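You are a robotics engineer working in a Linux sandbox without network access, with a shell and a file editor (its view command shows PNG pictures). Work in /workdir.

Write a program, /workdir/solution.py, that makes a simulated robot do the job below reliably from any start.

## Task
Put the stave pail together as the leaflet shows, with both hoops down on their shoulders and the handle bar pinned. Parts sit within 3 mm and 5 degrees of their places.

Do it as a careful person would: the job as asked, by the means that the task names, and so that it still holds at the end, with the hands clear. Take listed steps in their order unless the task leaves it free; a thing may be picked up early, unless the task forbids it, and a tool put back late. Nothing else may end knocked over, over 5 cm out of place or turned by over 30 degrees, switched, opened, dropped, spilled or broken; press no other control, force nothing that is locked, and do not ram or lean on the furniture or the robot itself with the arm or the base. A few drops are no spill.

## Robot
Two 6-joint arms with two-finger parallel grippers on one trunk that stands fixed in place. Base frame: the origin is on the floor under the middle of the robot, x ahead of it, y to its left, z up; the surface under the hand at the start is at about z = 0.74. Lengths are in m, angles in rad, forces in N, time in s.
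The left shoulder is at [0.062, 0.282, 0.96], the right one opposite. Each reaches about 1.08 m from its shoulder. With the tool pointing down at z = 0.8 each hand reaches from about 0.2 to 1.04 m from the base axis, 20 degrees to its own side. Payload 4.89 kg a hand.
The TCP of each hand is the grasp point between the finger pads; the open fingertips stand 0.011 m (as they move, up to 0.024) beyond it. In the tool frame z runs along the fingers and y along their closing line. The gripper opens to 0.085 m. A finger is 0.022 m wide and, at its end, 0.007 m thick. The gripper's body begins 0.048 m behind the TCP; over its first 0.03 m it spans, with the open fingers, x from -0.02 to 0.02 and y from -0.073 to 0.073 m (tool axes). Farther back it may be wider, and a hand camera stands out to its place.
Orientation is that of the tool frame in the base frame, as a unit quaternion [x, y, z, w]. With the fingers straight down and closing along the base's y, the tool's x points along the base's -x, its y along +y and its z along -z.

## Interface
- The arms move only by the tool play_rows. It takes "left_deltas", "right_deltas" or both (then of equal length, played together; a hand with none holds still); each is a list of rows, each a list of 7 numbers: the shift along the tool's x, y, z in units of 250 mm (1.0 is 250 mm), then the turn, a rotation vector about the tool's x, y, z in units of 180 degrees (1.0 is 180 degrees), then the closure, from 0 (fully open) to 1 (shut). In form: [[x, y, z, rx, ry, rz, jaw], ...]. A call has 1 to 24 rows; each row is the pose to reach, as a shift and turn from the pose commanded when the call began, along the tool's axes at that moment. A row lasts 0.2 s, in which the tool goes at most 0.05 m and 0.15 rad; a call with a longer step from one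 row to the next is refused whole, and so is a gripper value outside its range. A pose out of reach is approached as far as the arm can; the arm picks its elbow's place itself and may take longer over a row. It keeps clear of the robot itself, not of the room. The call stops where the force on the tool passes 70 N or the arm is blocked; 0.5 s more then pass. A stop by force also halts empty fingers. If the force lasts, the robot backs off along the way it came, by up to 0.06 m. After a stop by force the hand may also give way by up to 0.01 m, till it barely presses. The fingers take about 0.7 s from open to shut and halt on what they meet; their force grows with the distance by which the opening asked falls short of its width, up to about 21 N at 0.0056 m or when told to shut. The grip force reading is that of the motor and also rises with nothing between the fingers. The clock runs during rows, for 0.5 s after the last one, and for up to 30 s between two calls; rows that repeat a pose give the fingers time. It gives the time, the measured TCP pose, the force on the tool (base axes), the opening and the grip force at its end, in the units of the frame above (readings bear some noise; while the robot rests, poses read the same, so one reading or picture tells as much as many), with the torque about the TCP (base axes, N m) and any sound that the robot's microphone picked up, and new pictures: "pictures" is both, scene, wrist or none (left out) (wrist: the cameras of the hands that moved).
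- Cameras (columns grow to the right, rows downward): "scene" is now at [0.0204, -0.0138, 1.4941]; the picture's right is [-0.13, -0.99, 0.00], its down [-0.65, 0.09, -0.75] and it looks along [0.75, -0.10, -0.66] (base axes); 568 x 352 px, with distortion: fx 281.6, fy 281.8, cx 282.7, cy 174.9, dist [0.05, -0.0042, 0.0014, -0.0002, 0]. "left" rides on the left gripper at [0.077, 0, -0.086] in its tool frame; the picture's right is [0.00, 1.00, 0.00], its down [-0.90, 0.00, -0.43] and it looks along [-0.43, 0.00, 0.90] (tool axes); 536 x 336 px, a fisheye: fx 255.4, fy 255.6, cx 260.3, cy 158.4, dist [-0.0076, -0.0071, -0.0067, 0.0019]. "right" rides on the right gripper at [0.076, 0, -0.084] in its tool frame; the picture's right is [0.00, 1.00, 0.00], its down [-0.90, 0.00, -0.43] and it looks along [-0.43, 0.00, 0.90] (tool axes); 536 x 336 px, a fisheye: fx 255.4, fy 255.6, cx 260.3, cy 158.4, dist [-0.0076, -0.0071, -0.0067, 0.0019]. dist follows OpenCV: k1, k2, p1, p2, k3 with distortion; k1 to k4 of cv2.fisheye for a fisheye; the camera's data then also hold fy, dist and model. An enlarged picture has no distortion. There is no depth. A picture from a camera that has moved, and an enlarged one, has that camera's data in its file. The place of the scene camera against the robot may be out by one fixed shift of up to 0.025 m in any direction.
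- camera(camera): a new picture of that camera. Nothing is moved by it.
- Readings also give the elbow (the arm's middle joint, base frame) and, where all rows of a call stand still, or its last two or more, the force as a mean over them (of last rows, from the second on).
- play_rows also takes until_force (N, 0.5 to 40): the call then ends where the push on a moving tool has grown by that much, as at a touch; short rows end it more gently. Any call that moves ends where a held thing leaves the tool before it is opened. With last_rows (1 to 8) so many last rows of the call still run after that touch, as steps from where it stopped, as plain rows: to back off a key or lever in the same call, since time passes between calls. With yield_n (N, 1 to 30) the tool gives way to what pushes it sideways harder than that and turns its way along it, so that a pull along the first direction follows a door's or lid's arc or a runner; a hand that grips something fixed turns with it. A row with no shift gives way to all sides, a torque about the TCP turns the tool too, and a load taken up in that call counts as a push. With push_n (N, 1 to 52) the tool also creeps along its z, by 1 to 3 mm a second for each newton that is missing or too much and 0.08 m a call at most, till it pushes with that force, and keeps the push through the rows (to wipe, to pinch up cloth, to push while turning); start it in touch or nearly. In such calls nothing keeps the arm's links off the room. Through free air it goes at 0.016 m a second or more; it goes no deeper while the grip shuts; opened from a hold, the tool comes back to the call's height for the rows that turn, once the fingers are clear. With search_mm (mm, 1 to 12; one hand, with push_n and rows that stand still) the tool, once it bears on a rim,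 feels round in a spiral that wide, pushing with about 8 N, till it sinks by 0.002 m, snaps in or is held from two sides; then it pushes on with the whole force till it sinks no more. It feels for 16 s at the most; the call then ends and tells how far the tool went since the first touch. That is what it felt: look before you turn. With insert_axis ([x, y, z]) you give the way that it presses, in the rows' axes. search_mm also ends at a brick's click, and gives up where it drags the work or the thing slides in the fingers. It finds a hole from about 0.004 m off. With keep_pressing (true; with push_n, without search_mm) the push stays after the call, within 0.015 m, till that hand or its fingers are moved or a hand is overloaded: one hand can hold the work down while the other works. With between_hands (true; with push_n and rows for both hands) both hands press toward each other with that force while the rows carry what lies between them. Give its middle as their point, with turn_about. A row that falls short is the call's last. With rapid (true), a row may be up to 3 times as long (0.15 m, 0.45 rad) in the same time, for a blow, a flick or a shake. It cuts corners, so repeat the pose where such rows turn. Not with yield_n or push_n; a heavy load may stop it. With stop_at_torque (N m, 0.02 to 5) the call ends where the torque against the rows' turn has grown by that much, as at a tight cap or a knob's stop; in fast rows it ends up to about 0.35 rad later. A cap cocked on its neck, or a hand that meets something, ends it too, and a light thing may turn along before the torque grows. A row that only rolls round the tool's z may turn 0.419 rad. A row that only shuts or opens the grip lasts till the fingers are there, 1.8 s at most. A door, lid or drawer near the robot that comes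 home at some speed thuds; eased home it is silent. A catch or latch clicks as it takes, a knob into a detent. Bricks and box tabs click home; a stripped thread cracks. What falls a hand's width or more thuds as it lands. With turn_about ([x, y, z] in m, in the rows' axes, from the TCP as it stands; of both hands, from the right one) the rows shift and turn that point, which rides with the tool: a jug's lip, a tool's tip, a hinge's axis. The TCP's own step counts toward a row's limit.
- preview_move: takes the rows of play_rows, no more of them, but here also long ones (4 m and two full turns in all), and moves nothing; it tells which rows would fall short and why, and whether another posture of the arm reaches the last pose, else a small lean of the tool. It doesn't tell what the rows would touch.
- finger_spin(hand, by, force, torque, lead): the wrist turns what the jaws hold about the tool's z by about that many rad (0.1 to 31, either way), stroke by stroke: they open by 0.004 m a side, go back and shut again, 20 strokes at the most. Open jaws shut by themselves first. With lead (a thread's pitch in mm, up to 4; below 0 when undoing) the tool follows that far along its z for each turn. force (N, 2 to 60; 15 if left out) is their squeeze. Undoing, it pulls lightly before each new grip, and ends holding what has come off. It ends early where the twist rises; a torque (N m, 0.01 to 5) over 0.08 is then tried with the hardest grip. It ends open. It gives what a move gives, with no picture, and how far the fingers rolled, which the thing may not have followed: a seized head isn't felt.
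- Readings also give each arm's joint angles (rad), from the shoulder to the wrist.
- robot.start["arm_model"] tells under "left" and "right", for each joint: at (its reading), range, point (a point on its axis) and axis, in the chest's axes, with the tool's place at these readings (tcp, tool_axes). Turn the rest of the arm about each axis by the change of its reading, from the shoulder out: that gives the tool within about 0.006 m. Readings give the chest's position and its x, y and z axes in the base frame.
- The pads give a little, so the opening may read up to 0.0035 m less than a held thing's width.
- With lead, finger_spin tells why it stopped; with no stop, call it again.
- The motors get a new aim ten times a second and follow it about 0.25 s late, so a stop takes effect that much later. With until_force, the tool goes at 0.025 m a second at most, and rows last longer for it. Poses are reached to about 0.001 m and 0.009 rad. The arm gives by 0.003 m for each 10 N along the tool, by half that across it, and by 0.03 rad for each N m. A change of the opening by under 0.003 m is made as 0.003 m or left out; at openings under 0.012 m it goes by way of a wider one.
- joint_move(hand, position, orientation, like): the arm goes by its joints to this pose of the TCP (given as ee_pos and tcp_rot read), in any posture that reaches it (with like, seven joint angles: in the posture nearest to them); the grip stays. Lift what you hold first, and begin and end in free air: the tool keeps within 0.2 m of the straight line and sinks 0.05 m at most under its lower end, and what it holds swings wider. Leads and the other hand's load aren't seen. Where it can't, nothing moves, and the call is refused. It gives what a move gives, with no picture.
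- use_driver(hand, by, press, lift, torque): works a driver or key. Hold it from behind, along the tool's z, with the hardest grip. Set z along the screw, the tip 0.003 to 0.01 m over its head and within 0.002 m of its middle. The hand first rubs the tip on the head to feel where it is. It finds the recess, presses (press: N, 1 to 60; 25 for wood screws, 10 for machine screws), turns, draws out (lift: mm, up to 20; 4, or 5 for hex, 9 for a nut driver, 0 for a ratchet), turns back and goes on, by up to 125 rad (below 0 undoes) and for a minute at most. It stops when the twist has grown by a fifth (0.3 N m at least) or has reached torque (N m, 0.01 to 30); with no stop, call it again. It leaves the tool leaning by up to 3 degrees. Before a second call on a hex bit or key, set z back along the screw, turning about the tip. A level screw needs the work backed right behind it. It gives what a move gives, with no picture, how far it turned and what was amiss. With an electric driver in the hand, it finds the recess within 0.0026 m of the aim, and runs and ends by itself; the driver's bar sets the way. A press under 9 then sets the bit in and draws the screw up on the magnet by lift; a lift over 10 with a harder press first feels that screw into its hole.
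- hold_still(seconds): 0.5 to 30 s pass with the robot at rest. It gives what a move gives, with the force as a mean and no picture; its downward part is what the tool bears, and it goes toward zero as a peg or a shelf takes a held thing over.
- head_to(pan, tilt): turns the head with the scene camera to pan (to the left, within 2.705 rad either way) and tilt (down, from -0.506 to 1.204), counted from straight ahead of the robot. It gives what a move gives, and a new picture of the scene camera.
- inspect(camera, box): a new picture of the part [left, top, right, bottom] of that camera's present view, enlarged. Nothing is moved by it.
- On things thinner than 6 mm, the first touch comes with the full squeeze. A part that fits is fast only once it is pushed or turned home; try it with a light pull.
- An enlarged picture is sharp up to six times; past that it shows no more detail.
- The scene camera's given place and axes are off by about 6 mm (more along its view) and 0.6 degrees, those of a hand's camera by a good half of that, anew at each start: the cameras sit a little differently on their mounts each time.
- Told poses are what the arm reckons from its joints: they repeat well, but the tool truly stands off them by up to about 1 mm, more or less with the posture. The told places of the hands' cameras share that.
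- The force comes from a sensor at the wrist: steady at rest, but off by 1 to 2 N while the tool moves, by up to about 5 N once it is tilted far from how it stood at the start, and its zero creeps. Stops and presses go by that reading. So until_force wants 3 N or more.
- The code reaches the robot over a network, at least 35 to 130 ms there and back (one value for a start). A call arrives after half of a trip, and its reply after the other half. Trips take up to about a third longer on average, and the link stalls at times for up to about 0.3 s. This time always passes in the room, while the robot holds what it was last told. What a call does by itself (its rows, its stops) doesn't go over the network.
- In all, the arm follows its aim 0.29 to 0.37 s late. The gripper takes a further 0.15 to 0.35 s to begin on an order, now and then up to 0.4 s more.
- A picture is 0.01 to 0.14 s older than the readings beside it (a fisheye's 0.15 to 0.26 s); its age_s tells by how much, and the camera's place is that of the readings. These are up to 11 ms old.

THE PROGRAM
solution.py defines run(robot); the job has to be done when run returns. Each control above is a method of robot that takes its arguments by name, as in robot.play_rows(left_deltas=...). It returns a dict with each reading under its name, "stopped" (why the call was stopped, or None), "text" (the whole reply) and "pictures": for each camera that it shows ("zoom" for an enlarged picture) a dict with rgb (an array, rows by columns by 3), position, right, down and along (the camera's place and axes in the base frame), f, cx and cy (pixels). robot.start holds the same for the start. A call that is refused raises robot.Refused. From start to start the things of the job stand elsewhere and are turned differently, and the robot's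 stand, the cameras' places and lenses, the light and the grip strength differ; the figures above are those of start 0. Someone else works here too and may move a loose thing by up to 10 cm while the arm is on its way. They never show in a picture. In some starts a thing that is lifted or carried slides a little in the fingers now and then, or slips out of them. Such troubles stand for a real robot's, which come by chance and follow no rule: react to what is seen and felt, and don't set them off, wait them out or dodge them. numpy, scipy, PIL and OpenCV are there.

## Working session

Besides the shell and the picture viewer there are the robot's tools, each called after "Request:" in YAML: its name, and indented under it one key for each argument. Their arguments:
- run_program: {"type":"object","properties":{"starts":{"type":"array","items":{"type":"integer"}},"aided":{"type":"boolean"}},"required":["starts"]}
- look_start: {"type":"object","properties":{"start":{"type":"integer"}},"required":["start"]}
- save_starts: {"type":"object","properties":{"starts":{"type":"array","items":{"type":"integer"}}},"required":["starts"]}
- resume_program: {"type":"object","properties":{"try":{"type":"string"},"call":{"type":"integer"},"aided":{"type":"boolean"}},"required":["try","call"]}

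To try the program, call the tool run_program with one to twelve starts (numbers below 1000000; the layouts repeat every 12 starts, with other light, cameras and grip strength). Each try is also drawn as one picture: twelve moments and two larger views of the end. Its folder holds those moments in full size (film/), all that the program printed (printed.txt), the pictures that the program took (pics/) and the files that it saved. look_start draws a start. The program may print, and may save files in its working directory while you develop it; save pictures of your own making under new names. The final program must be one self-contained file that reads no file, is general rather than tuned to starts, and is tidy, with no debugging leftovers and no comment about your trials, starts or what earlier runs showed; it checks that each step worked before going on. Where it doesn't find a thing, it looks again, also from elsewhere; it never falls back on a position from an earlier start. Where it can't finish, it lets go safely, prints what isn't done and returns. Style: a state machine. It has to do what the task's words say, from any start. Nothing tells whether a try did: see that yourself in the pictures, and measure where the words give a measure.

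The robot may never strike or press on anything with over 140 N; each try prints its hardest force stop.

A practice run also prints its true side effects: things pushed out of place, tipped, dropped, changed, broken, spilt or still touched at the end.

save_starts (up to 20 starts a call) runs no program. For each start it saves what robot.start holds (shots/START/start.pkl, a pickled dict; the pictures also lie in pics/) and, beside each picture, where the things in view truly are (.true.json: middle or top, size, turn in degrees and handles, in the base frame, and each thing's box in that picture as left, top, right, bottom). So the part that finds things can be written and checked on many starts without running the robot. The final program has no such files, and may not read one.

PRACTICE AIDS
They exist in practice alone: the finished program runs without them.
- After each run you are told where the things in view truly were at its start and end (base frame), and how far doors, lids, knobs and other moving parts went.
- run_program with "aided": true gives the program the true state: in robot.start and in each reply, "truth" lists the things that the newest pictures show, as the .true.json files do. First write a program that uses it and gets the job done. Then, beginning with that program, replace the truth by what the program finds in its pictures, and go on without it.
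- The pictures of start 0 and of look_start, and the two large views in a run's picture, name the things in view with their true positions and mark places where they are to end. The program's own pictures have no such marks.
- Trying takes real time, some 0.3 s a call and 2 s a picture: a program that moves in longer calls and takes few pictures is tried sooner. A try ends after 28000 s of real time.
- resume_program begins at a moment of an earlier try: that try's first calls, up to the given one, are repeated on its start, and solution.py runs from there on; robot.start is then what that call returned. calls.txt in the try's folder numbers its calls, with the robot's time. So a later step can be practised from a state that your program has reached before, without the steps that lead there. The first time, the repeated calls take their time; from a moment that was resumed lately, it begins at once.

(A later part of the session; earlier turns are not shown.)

```bash
cd /workdir; cat src/d_fit.py
```

```text
from c_shapes import *  # dev

# ------------------------------------------------------------------ colours

WOOD, PINE, RED, TABLE = range(4)


def ramp(v, low, high):
    return np.clip((v - low) / (high - low), 0, 1)


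def cached(function):
    def lookup(view):
        if function.__name__ not in view.cache:
            view.cache[function.__name__] = function(view)
        return view.cache[function.__name__]
    return lookup


def balanced(view):
    """The picture's red, green and blue with colour cast and brightness set by the green of the table."""
    rgb = cv2.GaussianBlur(view.rgb.astype(np.float32), (0, 0), 0.7)
    if "gain" not in view.cache:
        thin = rgb[::3, ::3].reshape(-1, 3) + 6
        r, g, b = np.log(thin).T
        green = (r - g < 0.08) & (g > b) & (g > 4.1) & (2 * g - r - b > 0.13)
        if green.mean() > 0.08:
            view.mount.table_colour = np.median(thin[green], 0) - 6
        view.cache["gain"] = (TABLE_COLOUR / view.mount.table_colour).astype(np.float32)
    return cv2.split(rgb * view.cache["gain"])


@cached
def colours(view):
    """Per pixel, from 0 to 255: any wood, pale wood, red, table."""
    r, g, b = balanced(view)
    glare = ramp(cv2.blur(view.rgb[..., 0], (3, 3)).astype(np.float32), 232, 248)
    r = r + glare * np.maximum(g + 0.6 * (g - b) - r, 0)
    wood = ramp((r - b) / (r + b + 20), 0.09, 0.17) * ramp((r - g) / (r + g + 20), -0.01, 0.02)
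    hue = (g - b) / np.maximum(r - b, 8)
    pine = wood * ((1 - glare) * ramp(hue - 0.001 * (np.clip(r, 110, 215) - 200), 0.52, 0.58) + glare * ramp(g, 140, 160))
    red = ramp((r - g) / (r + g + 20), 0.14, 0.2) * ramp(hue, 0.27, 0.2)
    table = ramp((g - r) / (r + g + 20), 0.01, 0.04) * ramp((g - b) / (g + b + 20), -0.005, 0.02)
    return (255 * cv2.merge([wood, pine, red, table])).astype(np.uint8)


@cached
def contrast(view):
    """Channels, in sixteenths, in which a part's edge stands out and a shadow's edge hardly does."""
    r, g, b = balanced(view)
    return (16 * cv2.merge([0.13 * (r + g + b), r - g, 0.8 * (g - b)])).astype(np.int16)


@cached
def unmasked(view):
    """255 where the camera sees past the robot itself and inside its image circle."""
    mask = np.full(view.rgb.shape[:2], 255, np.uint8)
    if view.model == "fisheye":
        lit = (cv2.blur(view.rgb, (3, 3)).max(2) > 14).astype(np.uint8)
        v, u = np.indices(mask.shape)
        rim = np.hypot(u - view.centre[0], v - view.centre[1]) > 0.9 * view.focal[0]
        mask[rim & (cv2.erode(lit, np.ones((7, 7))) == 0)] = 0
    eye, along = view.pose[:3, 3], view.pose[:3, 2]
    solids = [apply(tool, corners) for tool, width in view.hands for corners in gripper_corners(width, 0.7 * MM)]
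    for centre, radius in view.balls:
        solids.append(centre + polygon(radius, 12) @ frame(centre - eye, view.pose[:3, 0])[:, :2].T)
    for corners in solids:
        if (unit(corners - eye) @ along).min() > 0.15:
            paint(mask, view, corners, 0)
    return mask


def paint(image, view, corners, value):
    px = np.clip(view.project(corners), -4000, 4000)
    cv2.fillConvexPoly(image, cv2.convexHull(np.round(px * 8).astype(np.int32)), value, shift=3)


def silhouette(view, things):
    mask = np.zeros(view.rgb.shape[:2], np.uint8)
    for thing in things:
        for piece in thing.shape.pieces:
            paint(mask, view, apply(thing.T, piece), 1)
    return mask


# -------------------------------------------------------------- edge fitting

def hidden_by(things, eye, pts, grow=0.7 * MM):
    hidden = np.zeros(len(pts), bool)
    if len(things) and len(pts):
        sight = unit(pts - eye)
        to = np.array([t.middle for t in things]) - eye
        miss = (to * to).sum(1) - (sight @ to.T) ** 2
        near = miss < np.array([t.shape.radius + grow for t in things]) ** 2
        for k in np.nonzero(near.any(0))[0]:
            rows = np.nonzero(near[:, k] & ~hidden)[0]
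            back = inv(things[k].T)
            hidden[rows] = things[k].shape.hides(apply(back, eye), apply(back, pts[rows]), grow)
    return hidden


class Outline:
    """The edge samples of a thing that one view can see."""

    def __init__(self, thing, view, others):
        self.thing, self.view = thing, view
        eye = view.pose[:3, 3]
        local = apply(inv(thing.T), eye)
        e = thing.shape.edges
        sight = unit(local - e[:, :3])
        a, b = (e[:, 6:9] * sight).sum(1), (e[:, 9:12] * sight).sum(1)
        rim = a * b < 0
        keep = rim | ((e[:, 12] > 0) & (np.maximum(a, b) > 0.2))
        keep &= np.abs((e[:, 3:6] * sight).sum(1)) < 0.97
        e, rim, sight = e[keep], rim[keep], sight[keep]
        world = apply(thing.T, e[:, :3])
        px = view.project(world)
        rows = np.nonzero(view.inside(px, 4) & ((world - eye) @ view.pose[:3, 2] > 0.03))[0]
        if len(rows):
            rows = rows[sample(unmasked(view), px[rows]) > 250]
            rows = rows[~thing.shape.hides(local, e[rows, :3] + 2 * MM * sight[rows], -0.3 * MM)]
            rows = rows[~hidden_by(others, eye, world[rows] + 1.5 * MM * unit(eye - world[rows]))]
        self.edges, self.rim = e[rows], rim[rows]
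        self.weight = np.where(self.rim, 1.0, self.edges[:, 12])
        self.scale = np.linalg.norm(thing.middle - eye) / view.focal[0]

    def __len__(self):
        return len(self.edges)

    def locate(self):
        """Pixels, outward normals and the normal shift in pixels per metre in the camera's axes."""
        to_camera = inv(self.view.pose) @ self.thing.T
        R = to_camera[:3, :3]
        c = apply(to_camera, self.edges[:, :3])
        px = self.view.pixels(c[:, None] + 1e-4 * np.vstack([np.zeros(3), np.eye(3)]))
        slope = (px[:, 1:] - px[:, :1]) * 1e4
        along = unit(np.einsum("nk,nkj->nj", self.edges[:, 3:6] @ R.T, slope))
        normal = along[:, ::-1] * [1, -1]
        rate = np.einsum("nkj,nj->nk", slope, normal)
        sign = np.where((rate * ((self.edges[:, 6:9] + self.edges[:, 9:12]) @ R.T)).sum(1) < 0, -1.0, 1.0)[:, None]
        return c, px[:, 0], normal * sign, rate * sign

    def search(self, reach):
        """Look along each sample's normal for the picture's edge: offset in pixels and how clear it is."""
        c, px, normal, rate = self.locate()
        n = int(np.clip(math.ceil(reach / self.scale), 2, 30))
        line = px[:, None] + np.arange(-n - 2, n + 3)[None, :, None] * normal[:, None]
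        side = normal[:, None, ::-1] * [1.0, -1.0]
        image = contrast(self.view)
        profile = (sample(image, line + side) + sample(image, line - side)).astype(np.float32) / 16
        strength = np.linalg.norm(profile[:, 2:] - profile[:, :-2], axis=2) / 4
        free = sample(unmasked(self.view), line) > 250
        strength *= free[:, 2:] & free[:, :-2]
        mid, before, after = strength[:, 1:-1], strength[:, :-2], strength[:, 2:]
        steps = np.arange(-n, n + 1)
        own = sample(colours(self.view), line[:, 2:-2] - 2.5 * normal[:, None]) / 255
        plausible = np.where(self.rim[:, None], 1 - 0.85 * own[..., TABLE], 1.0)
        merit = np.sqrt(mid) * plausible * ((mid >= before) & (mid > after)) * np.exp(-0.6 * (steps / n) ** 2)
        best = merit.argmax(1)
        rows = np.arange(len(px))
        m, lo, hi = mid[rows, best], before[rows, best], after[rows, best]
        offset = steps[best] + np.clip(0.5 * (lo - hi) / np.minimum(lo - 2 * m + hi, -1e-6), -0.5, 0.5)
        clear = ramp(m, 1.0, 5.0) * plausible[rows, best] * (merit[rows, best] > 0)
        return c, rate, offset, clear

    def equations(self, reach, pivot):
        """Weighted rows for the thing's twist about the pivot and for the camera's twist."""
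        c, rate, offset, clear = self.search(reach)
        seen = inv(self.view.pose) @ pivot
        local = rate @ seen[:3, :3]
        J = np.hstack([local, np.cross(apply(inv(seen), c), local), -rate, -np.cross(c, rate)])
        noise = math.hypot(0.7, 0.25 * MM / self.scale)
        return J, offset, 0.25 * clear * self.weight / noise ** 2, max(reach / self.scale / 2.5, 0.8)

    def support(self, slack=1.0):
        """Per sample, from 0 to 1: whether the picture has an edge where the model has it."""
        tolerance = max(0.9, 0.6 * MM / self.scale)
        _, _, offset, clear = self.search(2.5 * tolerance * self.scale)
        return clear * np.exp(-0.5 * (offset / tolerance / slack) ** 2)


def outlines(thing, views, others=()):
    others = [o for o in others if o is not thing]
    corners = apply(thing.T, thing.shape.sparse[::8])
    found = [Outline(thing, view, others) for view in views if view.inside(view.project(corners)).any()]
    return [o for o in found if len(o) >= 4]


def judge(thing, seen):
    """Share of the visible edges that the pictures bear out."""
    thing.visible = sum(o.weight.sum() for o in seen)
    thing.score = sum(o.support() @ o.weight for o in seen) / (thing.visible + 10)
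    return thing.score


def likeness(thing, views, others):
    """A stricter score, for telling similar poses apart; faint inner edges add to it."""
    seen = outlines(thing, views, others)
    return sum((o.support(0.55) - 0.15 * ~o.rim).sum() for o in seen) / (sum(o.rim.sum() for o in seen) + 10)


FREE = (0.02, 0.02, 0.02, 0.3, 0.3, 0.3)
UPRIGHT = (0.02, 0.02, 0.006, 1e-6, 1e-6, 0.3)
FLAT = (0.02, 0.02, 1e-6, 1e-6, 1e-6, 0.3)
COARSE, FINE = (8, 5, 3, 2, 1.2), (3, 2, 1.2, 1.0)


class Unknown:
    """The pose of things that move as one: how far it may be off about a pivot, by default in base axes."""

    def __init__(self, things, spread=FREE, pivot=None):
        self.things, self.spread = things, spread
        self.start = self.pivot = pose(things[0].middle) if pivot is None else pivot

    def move(self, d):
        motion = nudged(self.pivot, d) @ inv(self.pivot)
        self.pivot = motion @ self.pivot
        for thing in self.things:
            thing.T = motion @ thing.T


def adjust(unknowns, views, others=(), reaches=COARSE, camera=None):
    """Move things onto their edges in the views. `camera` names a correction of the views to find with them."""
    owner = {thing: i for i, unknown in enumerate(unknowns) for thing in unknown.things}
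    solids = list(owner) + [o for o in others if o not in owner]
    fixes = list(dict.fromkeys(getattr(v, camera) for v in views)) if camera else []
    prior = 1 / np.concatenate([item.spread for item in unknowns + fixes] + [(1e-9,) * 6]) ** 2
    seen = {}
    for k, reach in enumerate(reaches):
        if k % 2 == 0:
            seen = {thing: outlines(thing, views, solids) for thing in owner}
        blocks = []
        for thing, i in owner.items():
            for o in seen[thing]:
                j = len(unknowns) + (fixes.index(getattr(o.view, camera)) if camera else 0)
                blocks.append((np.r_[6 * i:6 * i + 6, 6 * j:6 * j + 6],) + o.equations(reach * MM, unknowns[i].pivot))
        pull = [twist(u.pivot, u.start) for u in unknowns] + [twist(f.T, np.eye(4)) for f in fixes]
        d = robust_step(blocks, prior, np.concatenate(pull + [np.zeros(6)])).reshape(-1, 6)
        for unknown, step in zip(unknowns, d):
            unknown.move(step)
        for fix, step in zip(fixes, d[len(unknowns):]):
            fix.T = nudged(fix.T, step)
    return [judge(thing, seen[thing]) for thing in owner]


def robust_step(blocks, prior, pull):
    """One least-squares step in which outlying edges fade out."""
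    d = np.zeros(len(prior))
    for _ in range(4):
        H, g = np.diag(prior), prior * pull
        for columns, J, offset, weight, band in blocks:
            weighted = J.T * (weight / (1 + ((offset - J @ d[columns]) / band) ** 2) ** 2)
            H[np.ix_(columns, columns)] += weighted @ J
            g[columns] += weighted @ offset
        d = np.linalg.solve(H, g)
    return d


def fit(thing, views, others=(), reaches=COARSE, spread=FREE, pivot=None):
    return adjust([Unknown([thing], spread, pivot)], views, others, reaches)[0]
```

```bash
cd /workdir; cat src/e_motion.py
```

```text
from d_fit import *  # dev

# ---------------------------------------------------------------- the robot

class Trouble(Exception):
    """A step did not go as planned; looking again may mend it."""


class Arm:
    def __init__(self, side, start):
        chest = pose(start["chest position"], tidy(np.array(start["chest axes"]).T))
        self.side = side
        self.kin = Kinematics(start["arm_model"][side], chest)
        self.base = apply(chest, self.kin.base * self.kin.mirror)
        self.opening = OPEN
        self.load = self.grip = self.grasp = None
        self.read(start)

    def read(self, reply):
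        value = lambda name: np.array(reply[self.side + "_" + name], float)
        self.T = pose(value("ee_pos"), Rotation.from_quat(value("tcp_rot")).as_matrix())
        self.width, self.force = float(value("gripper_width")), value("force")
        self.balls = arm_balls(self.kin.forward(value("joint angles")[Kinematics.JOINTS])[1])[0]
        if self.load:
            self.load.T = self.T @ self.grip

    def reaches(self, poses):
        return self.kin.inverse(poses)[1].all()

    def joints(self, T):
        return self.kin.inverse(T)[0][0]

    def holding(self, T):
        """The tool pose that brings the load to T."""
        return T @ inv(self.grip)


class Rig:
    """The robot's controls in terms of poses in the base frame."""

    def __init__(self, robot):
        self.robot = robot
        self.arms = [Arm(side, robot.start) for side in ("left", "right")]
        self.mounts = {"left": Mount(0.004, 0.007), "right": Mount(0.004, 0.007), "scene": Mount(0.02, 0.012)}
        self.lenses = {name: self.view(name, robot.start["pictures"][name]) for name in self.mounts}
        self.lens_poses = {arm.side: inv(arm.T) @ self.lenses[arm.side].told for arm in self.arms}

    def other(self, arm):
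        return self.arms[1 - self.arms.index(arm)]

    def absorb(self, reply):
        for arm in self.arms:
            arm.read(reply)
        return reply["stopped"]

    def play(self, arm, poses, **options):
        """Run through the poses and come to rest on the last. Gives the reason of a stop, or None."""
        poses = list(poses) + [poses[-1]]
        for k in range(0, len(poses), 24):
            rows = [[*(d[:3] / 0.25), *(d[3:] / math.pi), 1 - arm.opening / OPEN]
                    for d in (twist(arm.T, T) for T in poses[k:k + 24])]
            try:
                reply = self.robot.play_rows(**{arm.side + "_deltas": np.array(rows).tolist()}, **options)
            except self.robot.Refused as refusal:
                raise Trouble(f"a move was refused: {refusal}")
            if self.absorb(reply):
                return reply["stopped"]
        return None

    def run(self, arm, poses):
        stop = self.play(arm, poses)
        if stop:
            raise Trouble(stop)

    def slide(self, arm, *goals, step=0.02):
        """Straight lines through free air."""
        self.run(arm, straight([arm.T, *goals], step))

    def feel(self, arm, *goals, force=4.0, step=0.005):
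        """Straight lines that end at a touch. Tells whether there was one."""
        stop = self.play(arm, straight([arm.T, *goals], step), until_force=force)
        if stop and "as much as was asked" not in stop:
            raise Trouble(stop)
        return bool(stop)

    def set_jaws(self, arm, opening):
        arm.opening = min(opening, OPEN)
        self.play(arm, [arm.T])

    def aim_head(self, target):
        x, y, z = target - self.lenses["scene"].pose[:3, 3]
        reply = self.robot.head_to(pan=math.atan2(y, x), tilt=min(math.atan2(-z, math.hypot(x, y)), 1.2))
        self.absorb(reply)
        return self.picture("scene")

    def view(self, camera, picture):
        return View(picture, self.mounts[camera], [(arm.T, arm.width) for arm in self.arms],
                    [ball for arm in self.arms for ball in zip(arm.balls, 1.15 * BALL_RADII)])

    def picture(self, camera):
        self.lenses[camera] = self.view(camera, self.robot.camera(camera=camera)["pictures"][camera])
        return self.lenses[camera]

    def lens(self, camera):
        """The camera as it now stands, without a new picture."""
        lens = self.lenses[camera]
        for arm in self.arms:
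            if arm.side == camera:
                lens.told = arm.T @ self.lens_poses[camera]
        return lens

    def zoom(self, camera, points, margin=0.012):
        """An enlarged picture of what lies round the points: a list of one view, or of none if they are out of sight."""
        lens = self.lens(camera)
        px = lens.project(points)
        px = px[lens.inside(px) & ((points - lens.pose[:3, 3]) @ lens.pose[:3, 2] > 0)]
        if len(px) < max(1, len(points) // 5):
            return []
        border = margin * lens.focal[0] / np.linalg.norm(points.mean(0) - lens.pose[:3, 3])
        low, high = px.min(0) - border, px.max(0) + border
        half = np.minimum(np.maximum((high - low) / 2, max(high - low) / 3.2), lens.size / 2 - 1)
        half = np.maximum(half, 30)
        centre = np.clip((low + high) / 2, half, lens.size - 1 - half)
        box = np.r_[centre - half, centre + half].round().astype(int).tolist()
        view = self.view(camera, self.robot.inspect(camera=camera, box=box)["pictures"]["zoom"])
        if "gain" in lens.cache:
            view.cache["gain"] = lens.cache["gain"]
        return [view]


def straight(poses, step):
    rows = []
    for A, B in zip(poses, poses[1:]):
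        shift, turn = gap(A, B)
        n = max(1, math.ceil(max(shift / step, turn / min(0.12, 6 * step))))
        rows += [between(A, B, k / n) for k in range(1, n + 1)]
    return rows


# ------------------------------------------------------- clearance and routes

class World:
    """What is known of the table and of all that is on it."""

    def __init__(self):
        self.table_z = 0.74
        self.table = np.array([[0.45, -0.5], [1.1, 0.65]])
        self.things = []
        self.clutter = np.zeros((0, 3))

    def room_gaps(self, pts):
        """Distances to the table top and to the walls behind the table and to its right."""
        return np.minimum(pts[..., 2] - self.table_z,
                          np.minimum(self.table[1, 0] - pts[..., 0], pts[..., 1] - self.table[0, 1]) + 0.05)

    def of_kind(self, *kinds):
        return [t for t in self.things if t.kind in kinds]


MARGIN = 0.025


class Space:
    """The clearance of an arm among the things. `beside` is the other arm, where it is to count."""

    def __init__(self, world, skip=(), beside=None):
        self.world = world
        clouds = [t.skin for t in world.things if t not in skip] + [world.clutter, TRUNK]
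        self.balls, self.radii = TRUNK, np.full(len(TRUNK), TRUNK_RADIUS)
        if beside:
            clouds.append(apply(beside.T, gripper_skin(round(beside.width / MM))))
            self.balls, self.radii = np.vstack([TRUNK, beside.balls]), np.r_[self.radii, BALL_RADII]
        self.points = np.vstack(clouds)
        self.tree = cKDTree(self.points, balanced_tree=False, compact_nodes=False)

    def near(self, pts, cap):
        return np.minimum(self.tree.query(pts, distance_upper_bound=cap)[0], cap)

    def load_gap(self, shape, T, cap=MARGIN):
        return self.near(apply(T, shape.sparse), cap).min()

    def hand_gap(self, T, width, cap=MARGIN):
        """The gripper against the things."""
        local = apply(inv(T), self.points)
        local = local[(local[:, 2] < 0.025 + cap) & (np.abs(local[:, 1]) < 0.075 + cap)
                      & (np.abs(local[:, 0] - 0.023) < 0.08 + cap) & (local[:, 2] > -0.205 - cap)]
        slim = (local[:, 2] > cap - 0.075) & (np.abs(local[:, 0]) > 0.02 + cap)
        return gripper_gaps(local[~slim], width).min(initial=cap)

    def arm_gaps(self, kin, q, width, cap=MARGIN):
        """For rows of joint angles: the links against everything, and the gripper against the robot."""
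        T, links = kin.forward(q)
        balls = arm_balls(links)
        gaps = np.minimum(self.near(balls, cap + 0.07), self.world.room_gaps(balls)) - BALL_RADII
        foreign = np.linalg.norm(balls[:, 1:, None] - self.balls, axis=3) - BALL_RADII[1:, None] - self.radii
        robot = np.concatenate([balls[:, :13], np.broadcast_to(self.balls, (len(T),) + self.balls.shape)], 1)
        hand = gripper_gaps((robot - T[:, None, :3, 3]) @ T[:, :3, :3], width) - np.r_[BALL_RADII[:13], self.radii]
        return np.minimum(np.minimum(gaps.min(1), foreign.min((1, 2))), np.minimum(hand.min(1), cap))

    def gaps(self, kin, q, width, carried=None):
        """For rows of joint angles: the least clearance of all, and the height of the lowest point over the table."""
        T = kin.forward(q)[0]
        place = lambda pts: pts @ T[:, :3, :3].transpose(0, 2, 1) + T[:, None, :3, 3]
        corners = gripper_corners(width)
        body = place(corners.reshape(-1, 3))
        gaps = self.arm_gaps(kin, q, width)
        if carried is not None:
            load = place(carried)
            body = np.concatenate([body, load], 1)
            robot = np.linalg.norm(load[:, ::10, None] - self.balls, axis=3) - self.radii
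            gaps = np.minimum(gaps, np.minimum(self.near(load, MARGIN).min(1), robot.min((1, 2))))
        gaps = np.minimum(gaps, self.world.room_gaps(body).min(1))
        radii = np.linalg.norm(corners[:, -1] - corners[:, 0], axis=1) / 2
        rough = (self.near(place(corners.mean(1)), MARGIN + radii.max()) - radii).min(1)
        for k in np.nonzero(rough < gaps)[0]:
            gaps[k] = min(gaps[k], self.hand_gap(T[k], width))
        return gaps, body[..., 2].min(1) - self.world.table_z


class Route:
    """A way for one arm through free air, made of straight pieces in joint space."""

    CRUISE = 0.15

    def __init__(self, space, arm, goal):
        self.space, self.arm, self.kin = space, arm, arm.kin
        self.width = arm.width if arm.load else max(arm.width, arm.opening)
        self.carried = apply(arm.grip, arm.load.shape.sparse) if arm.load else None
        self.ends = np.array([arm.T, goal])
        self.joints = self.kin.inverse(self.ends)[0]
        self.end_gaps, self.end_heights = space.gaps(self.kin, self.joints, self.width, self.carried)

    def piece(self, a, b, fineness=0.015):
        T = self.kin.forward(np.linspace(a, b, 7))[0]
        length = sum(max(shift + 0.15 * turn, 0.3 * turn) for shift, turn in map(gap, T, T[1:]))
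        return np.linspace(a, b, max(2, math.ceil(length / fineness) + 1))

    def clear(self, q, high, widening):
        """Whether the rows keep the margin; near its ends the way may be as tight and as low as they are."""
        gaps, heights = self.space.gaps(self.kin, q, self.width, self.carried)
        away = self.kin.forward(q)[0][:, None, :3, 3] - self.ends[:, :3, 3]
        eased = np.minimum(self.end_gaps, np.maximum(self.end_gaps - 3 * MM, 0.6 * self.end_gaps)) - 0.5 * MM
        need = np.minimum((eased + widening * np.linalg.norm(away, axis=2)).min(1), MARGIN - MM)
        floor = (self.end_heights - 0.02 + 1.2 * np.linalg.norm(away[..., :2], axis=2)).min(1)
        return (gaps >= need) & ((heights >= np.minimum(floor, self.CRUISE)) | (not high))

    def waypoints(self, count):
        """The two ends, raised and drawn-in poses near them, and random postures between those."""
        raised = [shifted(T, up * EZ + back * unit((self.arm.base - T[:3, 3]) * [1, 1, 0]))
                  for T in self.ends for up in (0.06, 0.12, 0.2) for back in (0, 0.06, 0.15)]
        raised += [shifted(T, up * EZ + 0.025 * heading(a)) for T in self.ends for up in (0.05, 0.14) for a in range(6)]
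        q, ok = self.kin.inverse(raised)
        pool = np.vstack([self.joints, q[ok], self.kin.inverse(home_pose(self.arm))[0]])
        random = np.random.default_rng(count)
        a, b = pool[random.integers(len(pool), size=(2, count))]
        mixed = a + random.random((count, 6)) * (b - a) + random.normal(0, 0.15, (count, 6))
        back, ok = self.kin.inverse(self.kin.forward(mixed)[0])
        return np.vstack([pool, mixed[ok & (np.abs(back - mixed).max(1) < 0.01)]])

    def search(self, count, patience, *rules):
        q = self.waypoints(count)
        q = q[self.clear(q, *rules) | (np.arange(len(q)) < 2)]
        cost = np.linalg.norm((q[:, None] - q) * [3, 3, 2.5, 1.3, 1.3, 1], axis=2) + 0.25
        known = set()
        while len(known) < patience:
            before = csgraph.dijkstra(cost, indices=1, return_predecessors=True)[1]
            if before[0] < 0:
                break
            path = [0]
            while path[-1] != 1:
                path.append(before[path[-1]])
            for a, b in zip(path, path[1:]):
                if (a, b) not in known:
                    known.add((a, b))
                    rows = self.piece(q[a], q[b])
                    if not (self.clear(rows[1::4], *rules).all() and self.clear(rows, *rules).all()):
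                        cost[a, b] = cost[b, a] = 0
                        break
            else:
                return q[path]
        return None

    def rows(self):
        for attempt in ((10, 40, True, 0.08), (20, 60, False, 0.03), (120, 250, False, 0.01)):
            path = self.search(*attempt)
            if path is not None:
                break
        else:
            raise Trouble(f"the {self.arm.side} arm finds no free way")
        rows = []
        for a, b in zip(path, path[1:]):
            q = self.piece(a, b)
            T = self.kin.forward(q)[0]
            gaps = self.space.gaps(self.kin, q, self.width, self.carried)[0]
            steps = np.array(list(map(gap, T, T[1:])))
            pace = np.clip(np.minimum(gaps[1:], gaps[:-1]) / MARGIN, 0.4, 1)
            time = np.r_[0, np.cumsum(np.maximum(steps[:, 0] / 0.042, steps[:, 1] / 0.13) / pace)]
            marks = np.linspace(0, time[-1], math.ceil(time[-1]) + 1)[1:]
            rows += list(self.kin.forward(a + np.outer(np.interp(marks, time, np.linspace(0, 1, len(q))), b - a))[0])
        return rows[:-1] + [self.ends[1]]


def home_pose(arm):
    """Drawn back and aside, so that the camera sees the middle of the table beside the fingers."""
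    return pose([0.46, 0.43 * arm.kin.sign, 1.15], rot(0.3 * arm.kin.sign * EZ) @ rot(-0.2 * EY) @ DOWN)
```

```bash
cd /workdir; cat src/f_grasp.py
```

```text
from e_motion import *  # dev

# ------------------------------------------------------------------- grasps

class Grasp:
    """The tool's pose in a part's frame. With a `final` grasp the part can be put in its place."""

    def __init__(self, tip, along, closing, width, cost, final):
        self.T = pose(tip - along * fingertip(width), np.column_stack([np.cross(closing, along), closing, along]))
        self.width, self.cost, self.final = width, cost, final


def both_ways(tip, along, closing, width, cost, final=False):
    return [Grasp(np.asarray(tip, float), along, side * closing, width, cost, final) for side in (1, -1)]


def degrees(*angles):
    return [math.radians(a) * side for a in angles for side in ((1, -1) if a else (1,))]


def stave_grasps(kind):
    top, long = STAVE_LENGTH[kind], kind == "long"
    thick = STAVE_RADII - APOTHEM
    wide = 2 * STAVE_RADII * math.sin(FACET / 2) - 0.4 * MM
    weight = 0.455 * top
    grasps = []
    for tilt in degrees(0, 15, 30, 45, 60, 75, 90):
        along = np.array([math.sin(tilt), 0, -math.cos(tilt)])
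        reach = (15 if long else 13 - 3 * abs(math.sin(2 * tilt))) * MM
        for aside in np.array([0, 4, -4, 8, -8]) * MM:
            centre = np.array([aside, thick[2] / 2, top - (22 if long else 14) * MM])
            grasps += both_ways(centre + reach * along, along, EY, thick[2], 1.2 * tilt ** 2 + 50 * abs(aside), True)
    for lean in degrees(0, 15, 30, 45):
        for face in (1, -1):
            along = np.array([0, face * math.cos(lean), math.sin(lean)])
            for z in np.array([22, 55, 70, 100] if long else [15, 30, 55, 65]) * MM:
                for deep in np.array([10, 7, 5, 3, 0.5]) * MM:
                    cost = 12 * abs(z - weight) + lean ** 2 + 150 * max(7 * MM - deep, 0)
                    grasps += both_ways([0, 7 * MM + face * (deep - 11 * MM * abs(math.sin(lean))), z], along, EX,
                                        wide[np.searchsorted(SHOULDERS, z)], cost)
        along = np.array([0, math.sin(lean), -math.cos(lean)])
        grasps += both_ways([0, 5 * MM, top - 12 * MM] + 10 * MM * along, along, EX, wide[2], 1 + lean ** 2)
    for lean in degrees(0, 15, 30, 45, 60, 90, 120, 135, 150, 165) + [math.pi]:
        along = np.array([math.cos(lean), 0, math.sin(lean)])
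        for section, z in enumerate(np.array([20, 65, 106][:2 + long]) * MM):
            for deep in np.array([12, 4, -4]) * MM:
                if math.sin(lean) > -0.8 and (abs(math.sin(lean)) < 0.6 or section == 0):
                    cost = 12 * abs(z - weight) + 50 * (12 * MM - deep)
                    grasps += both_ways([0, thick[section] / 2, z] + deep * along, along, EY, thick[section], cost)
    return grasps


def crown_grasps(kind):
    """Shallow grasps on the top of a stave that stands in the pail."""
    thick, grasps = STAVE_RADII[2] - APOTHEM, []
    for tilt in degrees(0, 15, 30):
        along = np.array([math.sin(tilt), 0, -math.cos(tilt)])
        tip = [0, thick / 2, STAVE_LENGTH[kind] - 10.5 * MM + 9 * MM * abs(math.sin(tilt))]
        grasps += both_ways(tip, along, EY, thick, 4 * tilt ** 2)
    return grasps


def brace_grasps():
    """Across the top of a long stave in the pail, clear of the bar and of a hand on the bar's head."""
    grasps = []
    for lean in degrees(20, 30, 45):
        along, across = np.array([[0, math.sin(lean), -math.cos(lean)], [0, math.cos(lean), math.sin(lean)]])
        corner = STAVE_LENGTH["long"] * EZ + np.array([0, 11, -18] if lean > 0 else [0, 18, -24]) * MM
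        grasps += both_ways(corner - 11 * MM * across, along, EX, 38 * MM, 0.0)
    return grasps


PINCH = {"wide": 11 * MM, "narrow": 9 * MM}


def rim_grasps(radius, height, depth, faces):
    grasps = []
    for out in map(heading, np.arange(24) * math.pi / 12):
        for face in faces:
            for tilt in degrees(0, 20):
                along = -face * EZ * math.cos(tilt) + np.cross(EZ, out) * math.sin(tilt)
                z = height / 2 + face * (height / 2 - depth + 11 * MM * abs(math.sin(tilt)))
                grasps += both_ways((radius - MM) * out + z * EZ, along, out, 2 * MM, 8 * tilt ** 2, True)
    return grasps


def bar_grasps():
    grasps = []
    for face in (1, -1):
        for tilt in np.radians([0, 10, 20, 30]):
            along = np.array([math.sin(tilt), 0, -face * math.cos(tilt)])
            z = -face * (4.7 * MM - 11 * MM * math.sin(tilt))
            x = BAR_NECK - 3.5 * MM - 11 * MM * math.cos(tilt)
            grasps += both_ways([x, 0, z], along, EY, 30 * MM, 5 * tilt ** 2, True)
    for closing, down in ((EY, EZ), (EY, -EZ), (EZ, EY), (EZ, -EY)):
        for tilt in degrees(0, 30):
            for x in (0.0, -0.03, 0.03, 0.06):
                tip = x * EX + (4.5 * MM - 11 * MM * abs(math.sin(tilt))) * down
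                grasps += both_ways(tip, down * math.cos(tilt) + EX * math.sin(tilt), closing, BAR_SIDE,
                                    10 * abs(x) + tilt ** 2)
    return grasps


def pin_grasps():
    grasps = []
    for out in map(heading, np.arange(24) * math.pi / 12):
        closing = np.cross(EZ, out)
        grasps += both_ways((PIN_SHAFT + 15 * MM) * EZ, -EZ, closing, 2 * PIN_HEAD_R, 0.0, True)
        for tilt, deep in itertools.product(np.radians([35, 45, 55, 65, 75]), (5.2 * MM, 4 * MM)):
            tip = (11 * MM * math.cos(tilt) - deep) * out + (PIN_SHAFT + 3 * MM + 11 * MM * math.sin(tilt)) * EZ
            grasps += both_ways(tip, -out * math.sin(tilt) - EZ * math.cos(tilt), closing, 2 * PIN_HEAD_R,
                                300 * (5.2 * MM - deep), True)
    return grasps


GRASPS = {kind: stave_grasps(kind) for kind in STAVE_LENGTH}
GRASPS.update({kind: rim_grasps(*HOOPS[kind], PINCH[kind], (1, -1)) for kind in HOOPS})
GRASPS.update(bottom=rim_grasps(RIM, RIM_TOP, 12 * MM, (1,)), bar=bar_grasps(), pin=pin_grasps())


# ------------------------------------------------------------------ planning

class Seat:
    """A place for a part, the poses by which it gets there from free air, and how the other hand has to help."""

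    def __init__(self, name, way, cost=0.0, helper=None):
        self.name, self.way, self.cost, self.helper = name, np.array(way), cost, helper


class Choice:
    def __init__(self, cost, **fields):
        self.cost = cost
        self.__dict__.update(fields)


def cheapest(options, examine, bound=math.inf, patience=40):
    """The best choice among (least cost, option) pairs, which `examine` turns into a choice or into None."""
    best = None
    for floor, option in sorted(options, key=lambda pair: pair[0]):
        patience -= best is not None
        if floor >= bound or patience < 0:
            break
        choice = examine(option)
        if choice and floor + choice.cost < bound:
            best = choice
            bound = best.cost = floor + choice.cost
    return best


def tightness(clearance):
    """What a small clearance costs."""
    return math.inf if clearance < 1.2 * MM else max(0.0, 7 * MM - clearance) ** 2 / (3 * MM) ** 2


def strain(q):
    """What awkward postures cost: a nearly straight elbow, a wrist near its limits."""
    over = lambda value, limit: np.maximum(value - limit, 0)
    return (3 * over(-q[..., 2], -0.5) + over(np.abs(q[..., 4] - math.pi / 2), 0.5) + 0.04 * np.abs(q[..., 5])
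            + 2 * over(np.abs(q[..., 5]), 2.8) + over(np.abs(q[..., 1] + q[..., 2] - q[..., 3]), 0.8))


def backed(T, distance):
    return T @ pose(-distance * EZ)


def covered(space, thing):
    """Whether something lies on the thing."""
    near = space.points[space.tree.query_ball_point(thing.middle, thing.shape.radius + 0.03)]
    near = near[near[:, 2] > thing.skin[:, 2].min() + 0.008]
    lifted = [thing.shape.depths(apply(inv(shifted(thing.T, up * EZ)), near)).min(1) for up in (0, 0.006, 0.014, 0.03)]
    return ((np.min(lifted[1:], 0) < -2.5 * MM) & (lifted[0] > -1.5 * MM)).sum() > 5


def pick_options(world, arm, thing, grasps):
    """The grasps that the arm reaches from above, with what they cost."""
    if not grasps:
        return []
    T = thing.T @ np.reshape([g.T for g in grasps], (-1, 4, 4))
    q, ok = arm.kin.inverse(T)
    ok &= (T[:, 2, 2] < -0.3) & arm.kin.inverse(backed(T, 0.05))[1] & arm.kin.inverse(pose(0.03 * EZ) @ T)[1]
    cost = strain(q) + 1.5 * (1 + T[:, 2, 2])
    return [(cost[k] + grasps[k].cost, grasps[k]) for k in np.nonzero(ok)[0]]


def examine_pick(space, arm, thing, grasp):
    T = thing.T @ grasp.T
    corners = apply(T, gripper_corners(grasp.width + 8 * MM))
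    if space.world.room_gaps(corners).min() < 1.3 * MM:
        return None
    closed = min(space.hand_gap(T, grasp.width, 7 * MM), space.hand_gap(shifted(T, 0.025 * EZ), grasp.width, 7 * MM))
    if closed < 1.2 * MM or space.arm_gaps(arm.kin, arm.joints(T), OPEN)[0] < 0.012:
        return None

    def examine(play):
        gaps = [space.hand_gap(backed(T, back), grasp.width + play, 7 * MM) for back in (0, 0.02, 0.05)]
        return Choice(tightness(min(closed, *gaps)), arm=arm, thing=thing, grasp=grasp, opening=grasp.width + play)

    return cheapest([(0.0, 20 * MM), (0.3, 13 * MM), (1.5, 8 * MM)], examine)


class Stance:
    """An arm imagined at a pose."""

    def __init__(self, arm, T, width):
        self.arm, self.T, self.width = arm, T, width
        self.balls = arm_balls(arm.kin.forward(arm.joints(T))[1])[0]
        self.space = Space(World(), beside=self)

    def leaves_room(self, arm, T, width, least=3 * MM):
        return (arm is not self.arm and self.space.arm_gaps(arm.kin, arm.joints(T), width)[0] > 0.015
                and self.space.hand_gap(T, width) > least and self.space.hand_gap(backed(T, 0.04), width) > 2 * least)


def plan_holds(world, arms, thing, grasps):
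    """All ways to take hold of a thing where it stands, best first."""
    space, holds = Space(world, [thing]), []
    for arm in arms:
        for cost, grasp in pick_options(world, arm, thing, grasps):
            hold = examine_pick(space, arm, thing, grasp)
            if hold and hold.cost < math.inf:
                hold.cost += cost
                hold.stance = Stance(arm, thing.T @ grasp.T, grasp.width)
                holds.append(hold)
    return sorted(holds, key=lambda hold: hold.cost)


RELEASE = 9 * MM


def plan_seat(space, arm, shape, grip, width, seats, bound=math.inf):
    """The best seat for a part that the tool holds with the pose `grip` in the part's frame."""
    def examine(seat):
        tools = seat.way @ grip
        if seat.helper and not all(seat.helper.stance.leaves_room(arm, T, width) for T in tools[::-1]):
            return None
        if space.load_gap(shape, seat.way[0]) < 6 * MM:
            return None
        if space.arm_gaps(arm.kin, arm.kin.inverse(tools)[0], width).min() < 0.012:
            return None
        gaps = [space.hand_gap(T, width, 7 * MM) for T in tools[:-1]]
        gaps += [space.hand_gap(backed(tools[-1], back), width + RELEASE, 7 * MM) for back in (0, 0.03)]
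        gaps.append(space.world.room_gaps(apply(tools[-1], gripper_corners(width))).min() + 4 * MM)
        return Choice(tightness(min(gaps)) / 2, seat=seat)

    options = []
    ends = np.array([[seat.way[0] @ grip, seat.way[-1] @ grip, backed(seat.way[-1] @ grip, 0.04)] for seat in seats])
    q, ok = arm.kin.inverse(ends)
    for seat, rows, fine in zip(seats, q.reshape(-1, 3, 6), ok.reshape(-1, 3)):
        if fine.all() and np.ptp(rows, axis=0).max() < 1.0:
            options.append((seat.cost + strain(rows).max(), seat))
    return cheapest(options, examine, bound, 8)


def hands_apart(giving, taking):
    """The least clearance between two grippers on one part, as the second comes and the first leaves."""
    near = gripper_skin(round(giving.width / MM) + 10)
    gaps = [gripper_gaps(apply(inv(backed(taking.T, a)) @ backed(giving.T, b), near[::3]), taking.width + 20 * MM).min()
            for a, b in ((0, 0), (0.04, 0), (0, 0.04))]
    return min(gaps)


def takers(space, arm, thing, seats):
    """The final grasps with which the arm could seat the thing, best first."""
    found = []
    for grasp in sorted((g for g in GRASPS[thing.kind] if g.final), key=lambda g: g.cost):
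        if len(found) >= 12:
            break
        seating = plan_seat(space, arm, thing.shape, grasp.T, grasp.width, seats)
        if seating:
            found.append((grasp.cost + seating.cost, grasp))
    return sorted(found, key=lambda pair: pair[0])


RELAY = 4.0


def plan_fetch(world, arms, things, seats, absent=()):
    """The best thing to take next, with which arm and grasp, be it straight to a seat or by way of the other hand."""
    best = None
    spaces = {thing: Space(world, [thing, *absent]) for thing in things}
    things = [thing for thing in things if not covered(spaces[thing], thing)]
    for relay, thing, arm in itertools.product((False, True), things, arms):
        space, bound = spaces[thing], best.cost if best else math.inf
        options = pick_options(world, arm, thing, [g for g in GRASPS[thing.kind] if g.final != relay])
        options = [(cost + relay * RELAY, grasp) for cost, grasp in options if cost + relay * RELAY < bound]
        seconds = takers(space, arms[1 - arms.index(arm)], thing, seats) if relay and options else []

        def examine(grasp):
            pick = examine_pick(space, arm, thing, grasp)
            if pick and relay:
                rest = next((cost for cost, second in seconds if hands_apart(grasp, second) > 8 * MM), math.inf)
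            else:
                seating = pick and plan_seat(space, arm, thing.shape, grasp.T, grasp.width, seats)
                rest = seating.cost if seating else math.inf
            if pick:
                pick.cost += rest
            return pick

        if seconds or not relay:
            best = cheapest(options, examine, bound) or best
    return best


def plan_relay(world, giver, taker, seats, places):
    """Where the giver should hold out its load, and how the taker should grasp it."""
    thing = giver.load
    space = Space(world, [thing])
    giving = Choice(0, T=inv(giver.grip), width=giver.width)
    turns = Rotation.random(1500, random_state=0).as_matrix()
    held = np.array([[pose(place - R @ thing.shape.middle, R) for R in turns] for place in places]).reshape(-1, 4, 4)

    def postures(arm, T):
        q, ok = arm.kin.inverse(T)
        return q, np.where(ok & arm.kin.inverse(backed(T, 0.07))[1], strain(q) + 2 * (1 + T[:, 2, 2]) ** 2, math.inf)

    first, first_cost = postures(giver, held @ giving.T)
    first_cost += 0.1 * np.abs(first - giver.joints(giver.T)).sum(1)

    def examine(grasp):
        apart = hands_apart(giving, grasp)
        second, second_cost = postures(taker, held @ grasp.T)
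        total = first_cost + second_cost
        for k in np.argsort(total)[:40 * (apart > 5 * MM)]:
            if (total[k] < math.inf and space.gaps(giver.kin, first[k], OPEN, apply(giver.grip, thing.shape.sparse))[0] >= MARGIN
                    and space.gaps(taker.kin, second[k], OPEN)[0] >= MARGIN
                    and Stance(giver, held[k] @ giving.T, giver.width).leaves_room(taker, held[k] @ grasp.T, grasp.width)):
                return Choice(total[k] + tightness(apart / 2), held=held[k], grasp=grasp)
        return None

    return cheapest(takers(space, taker, thing, seats), examine, patience=5)
```

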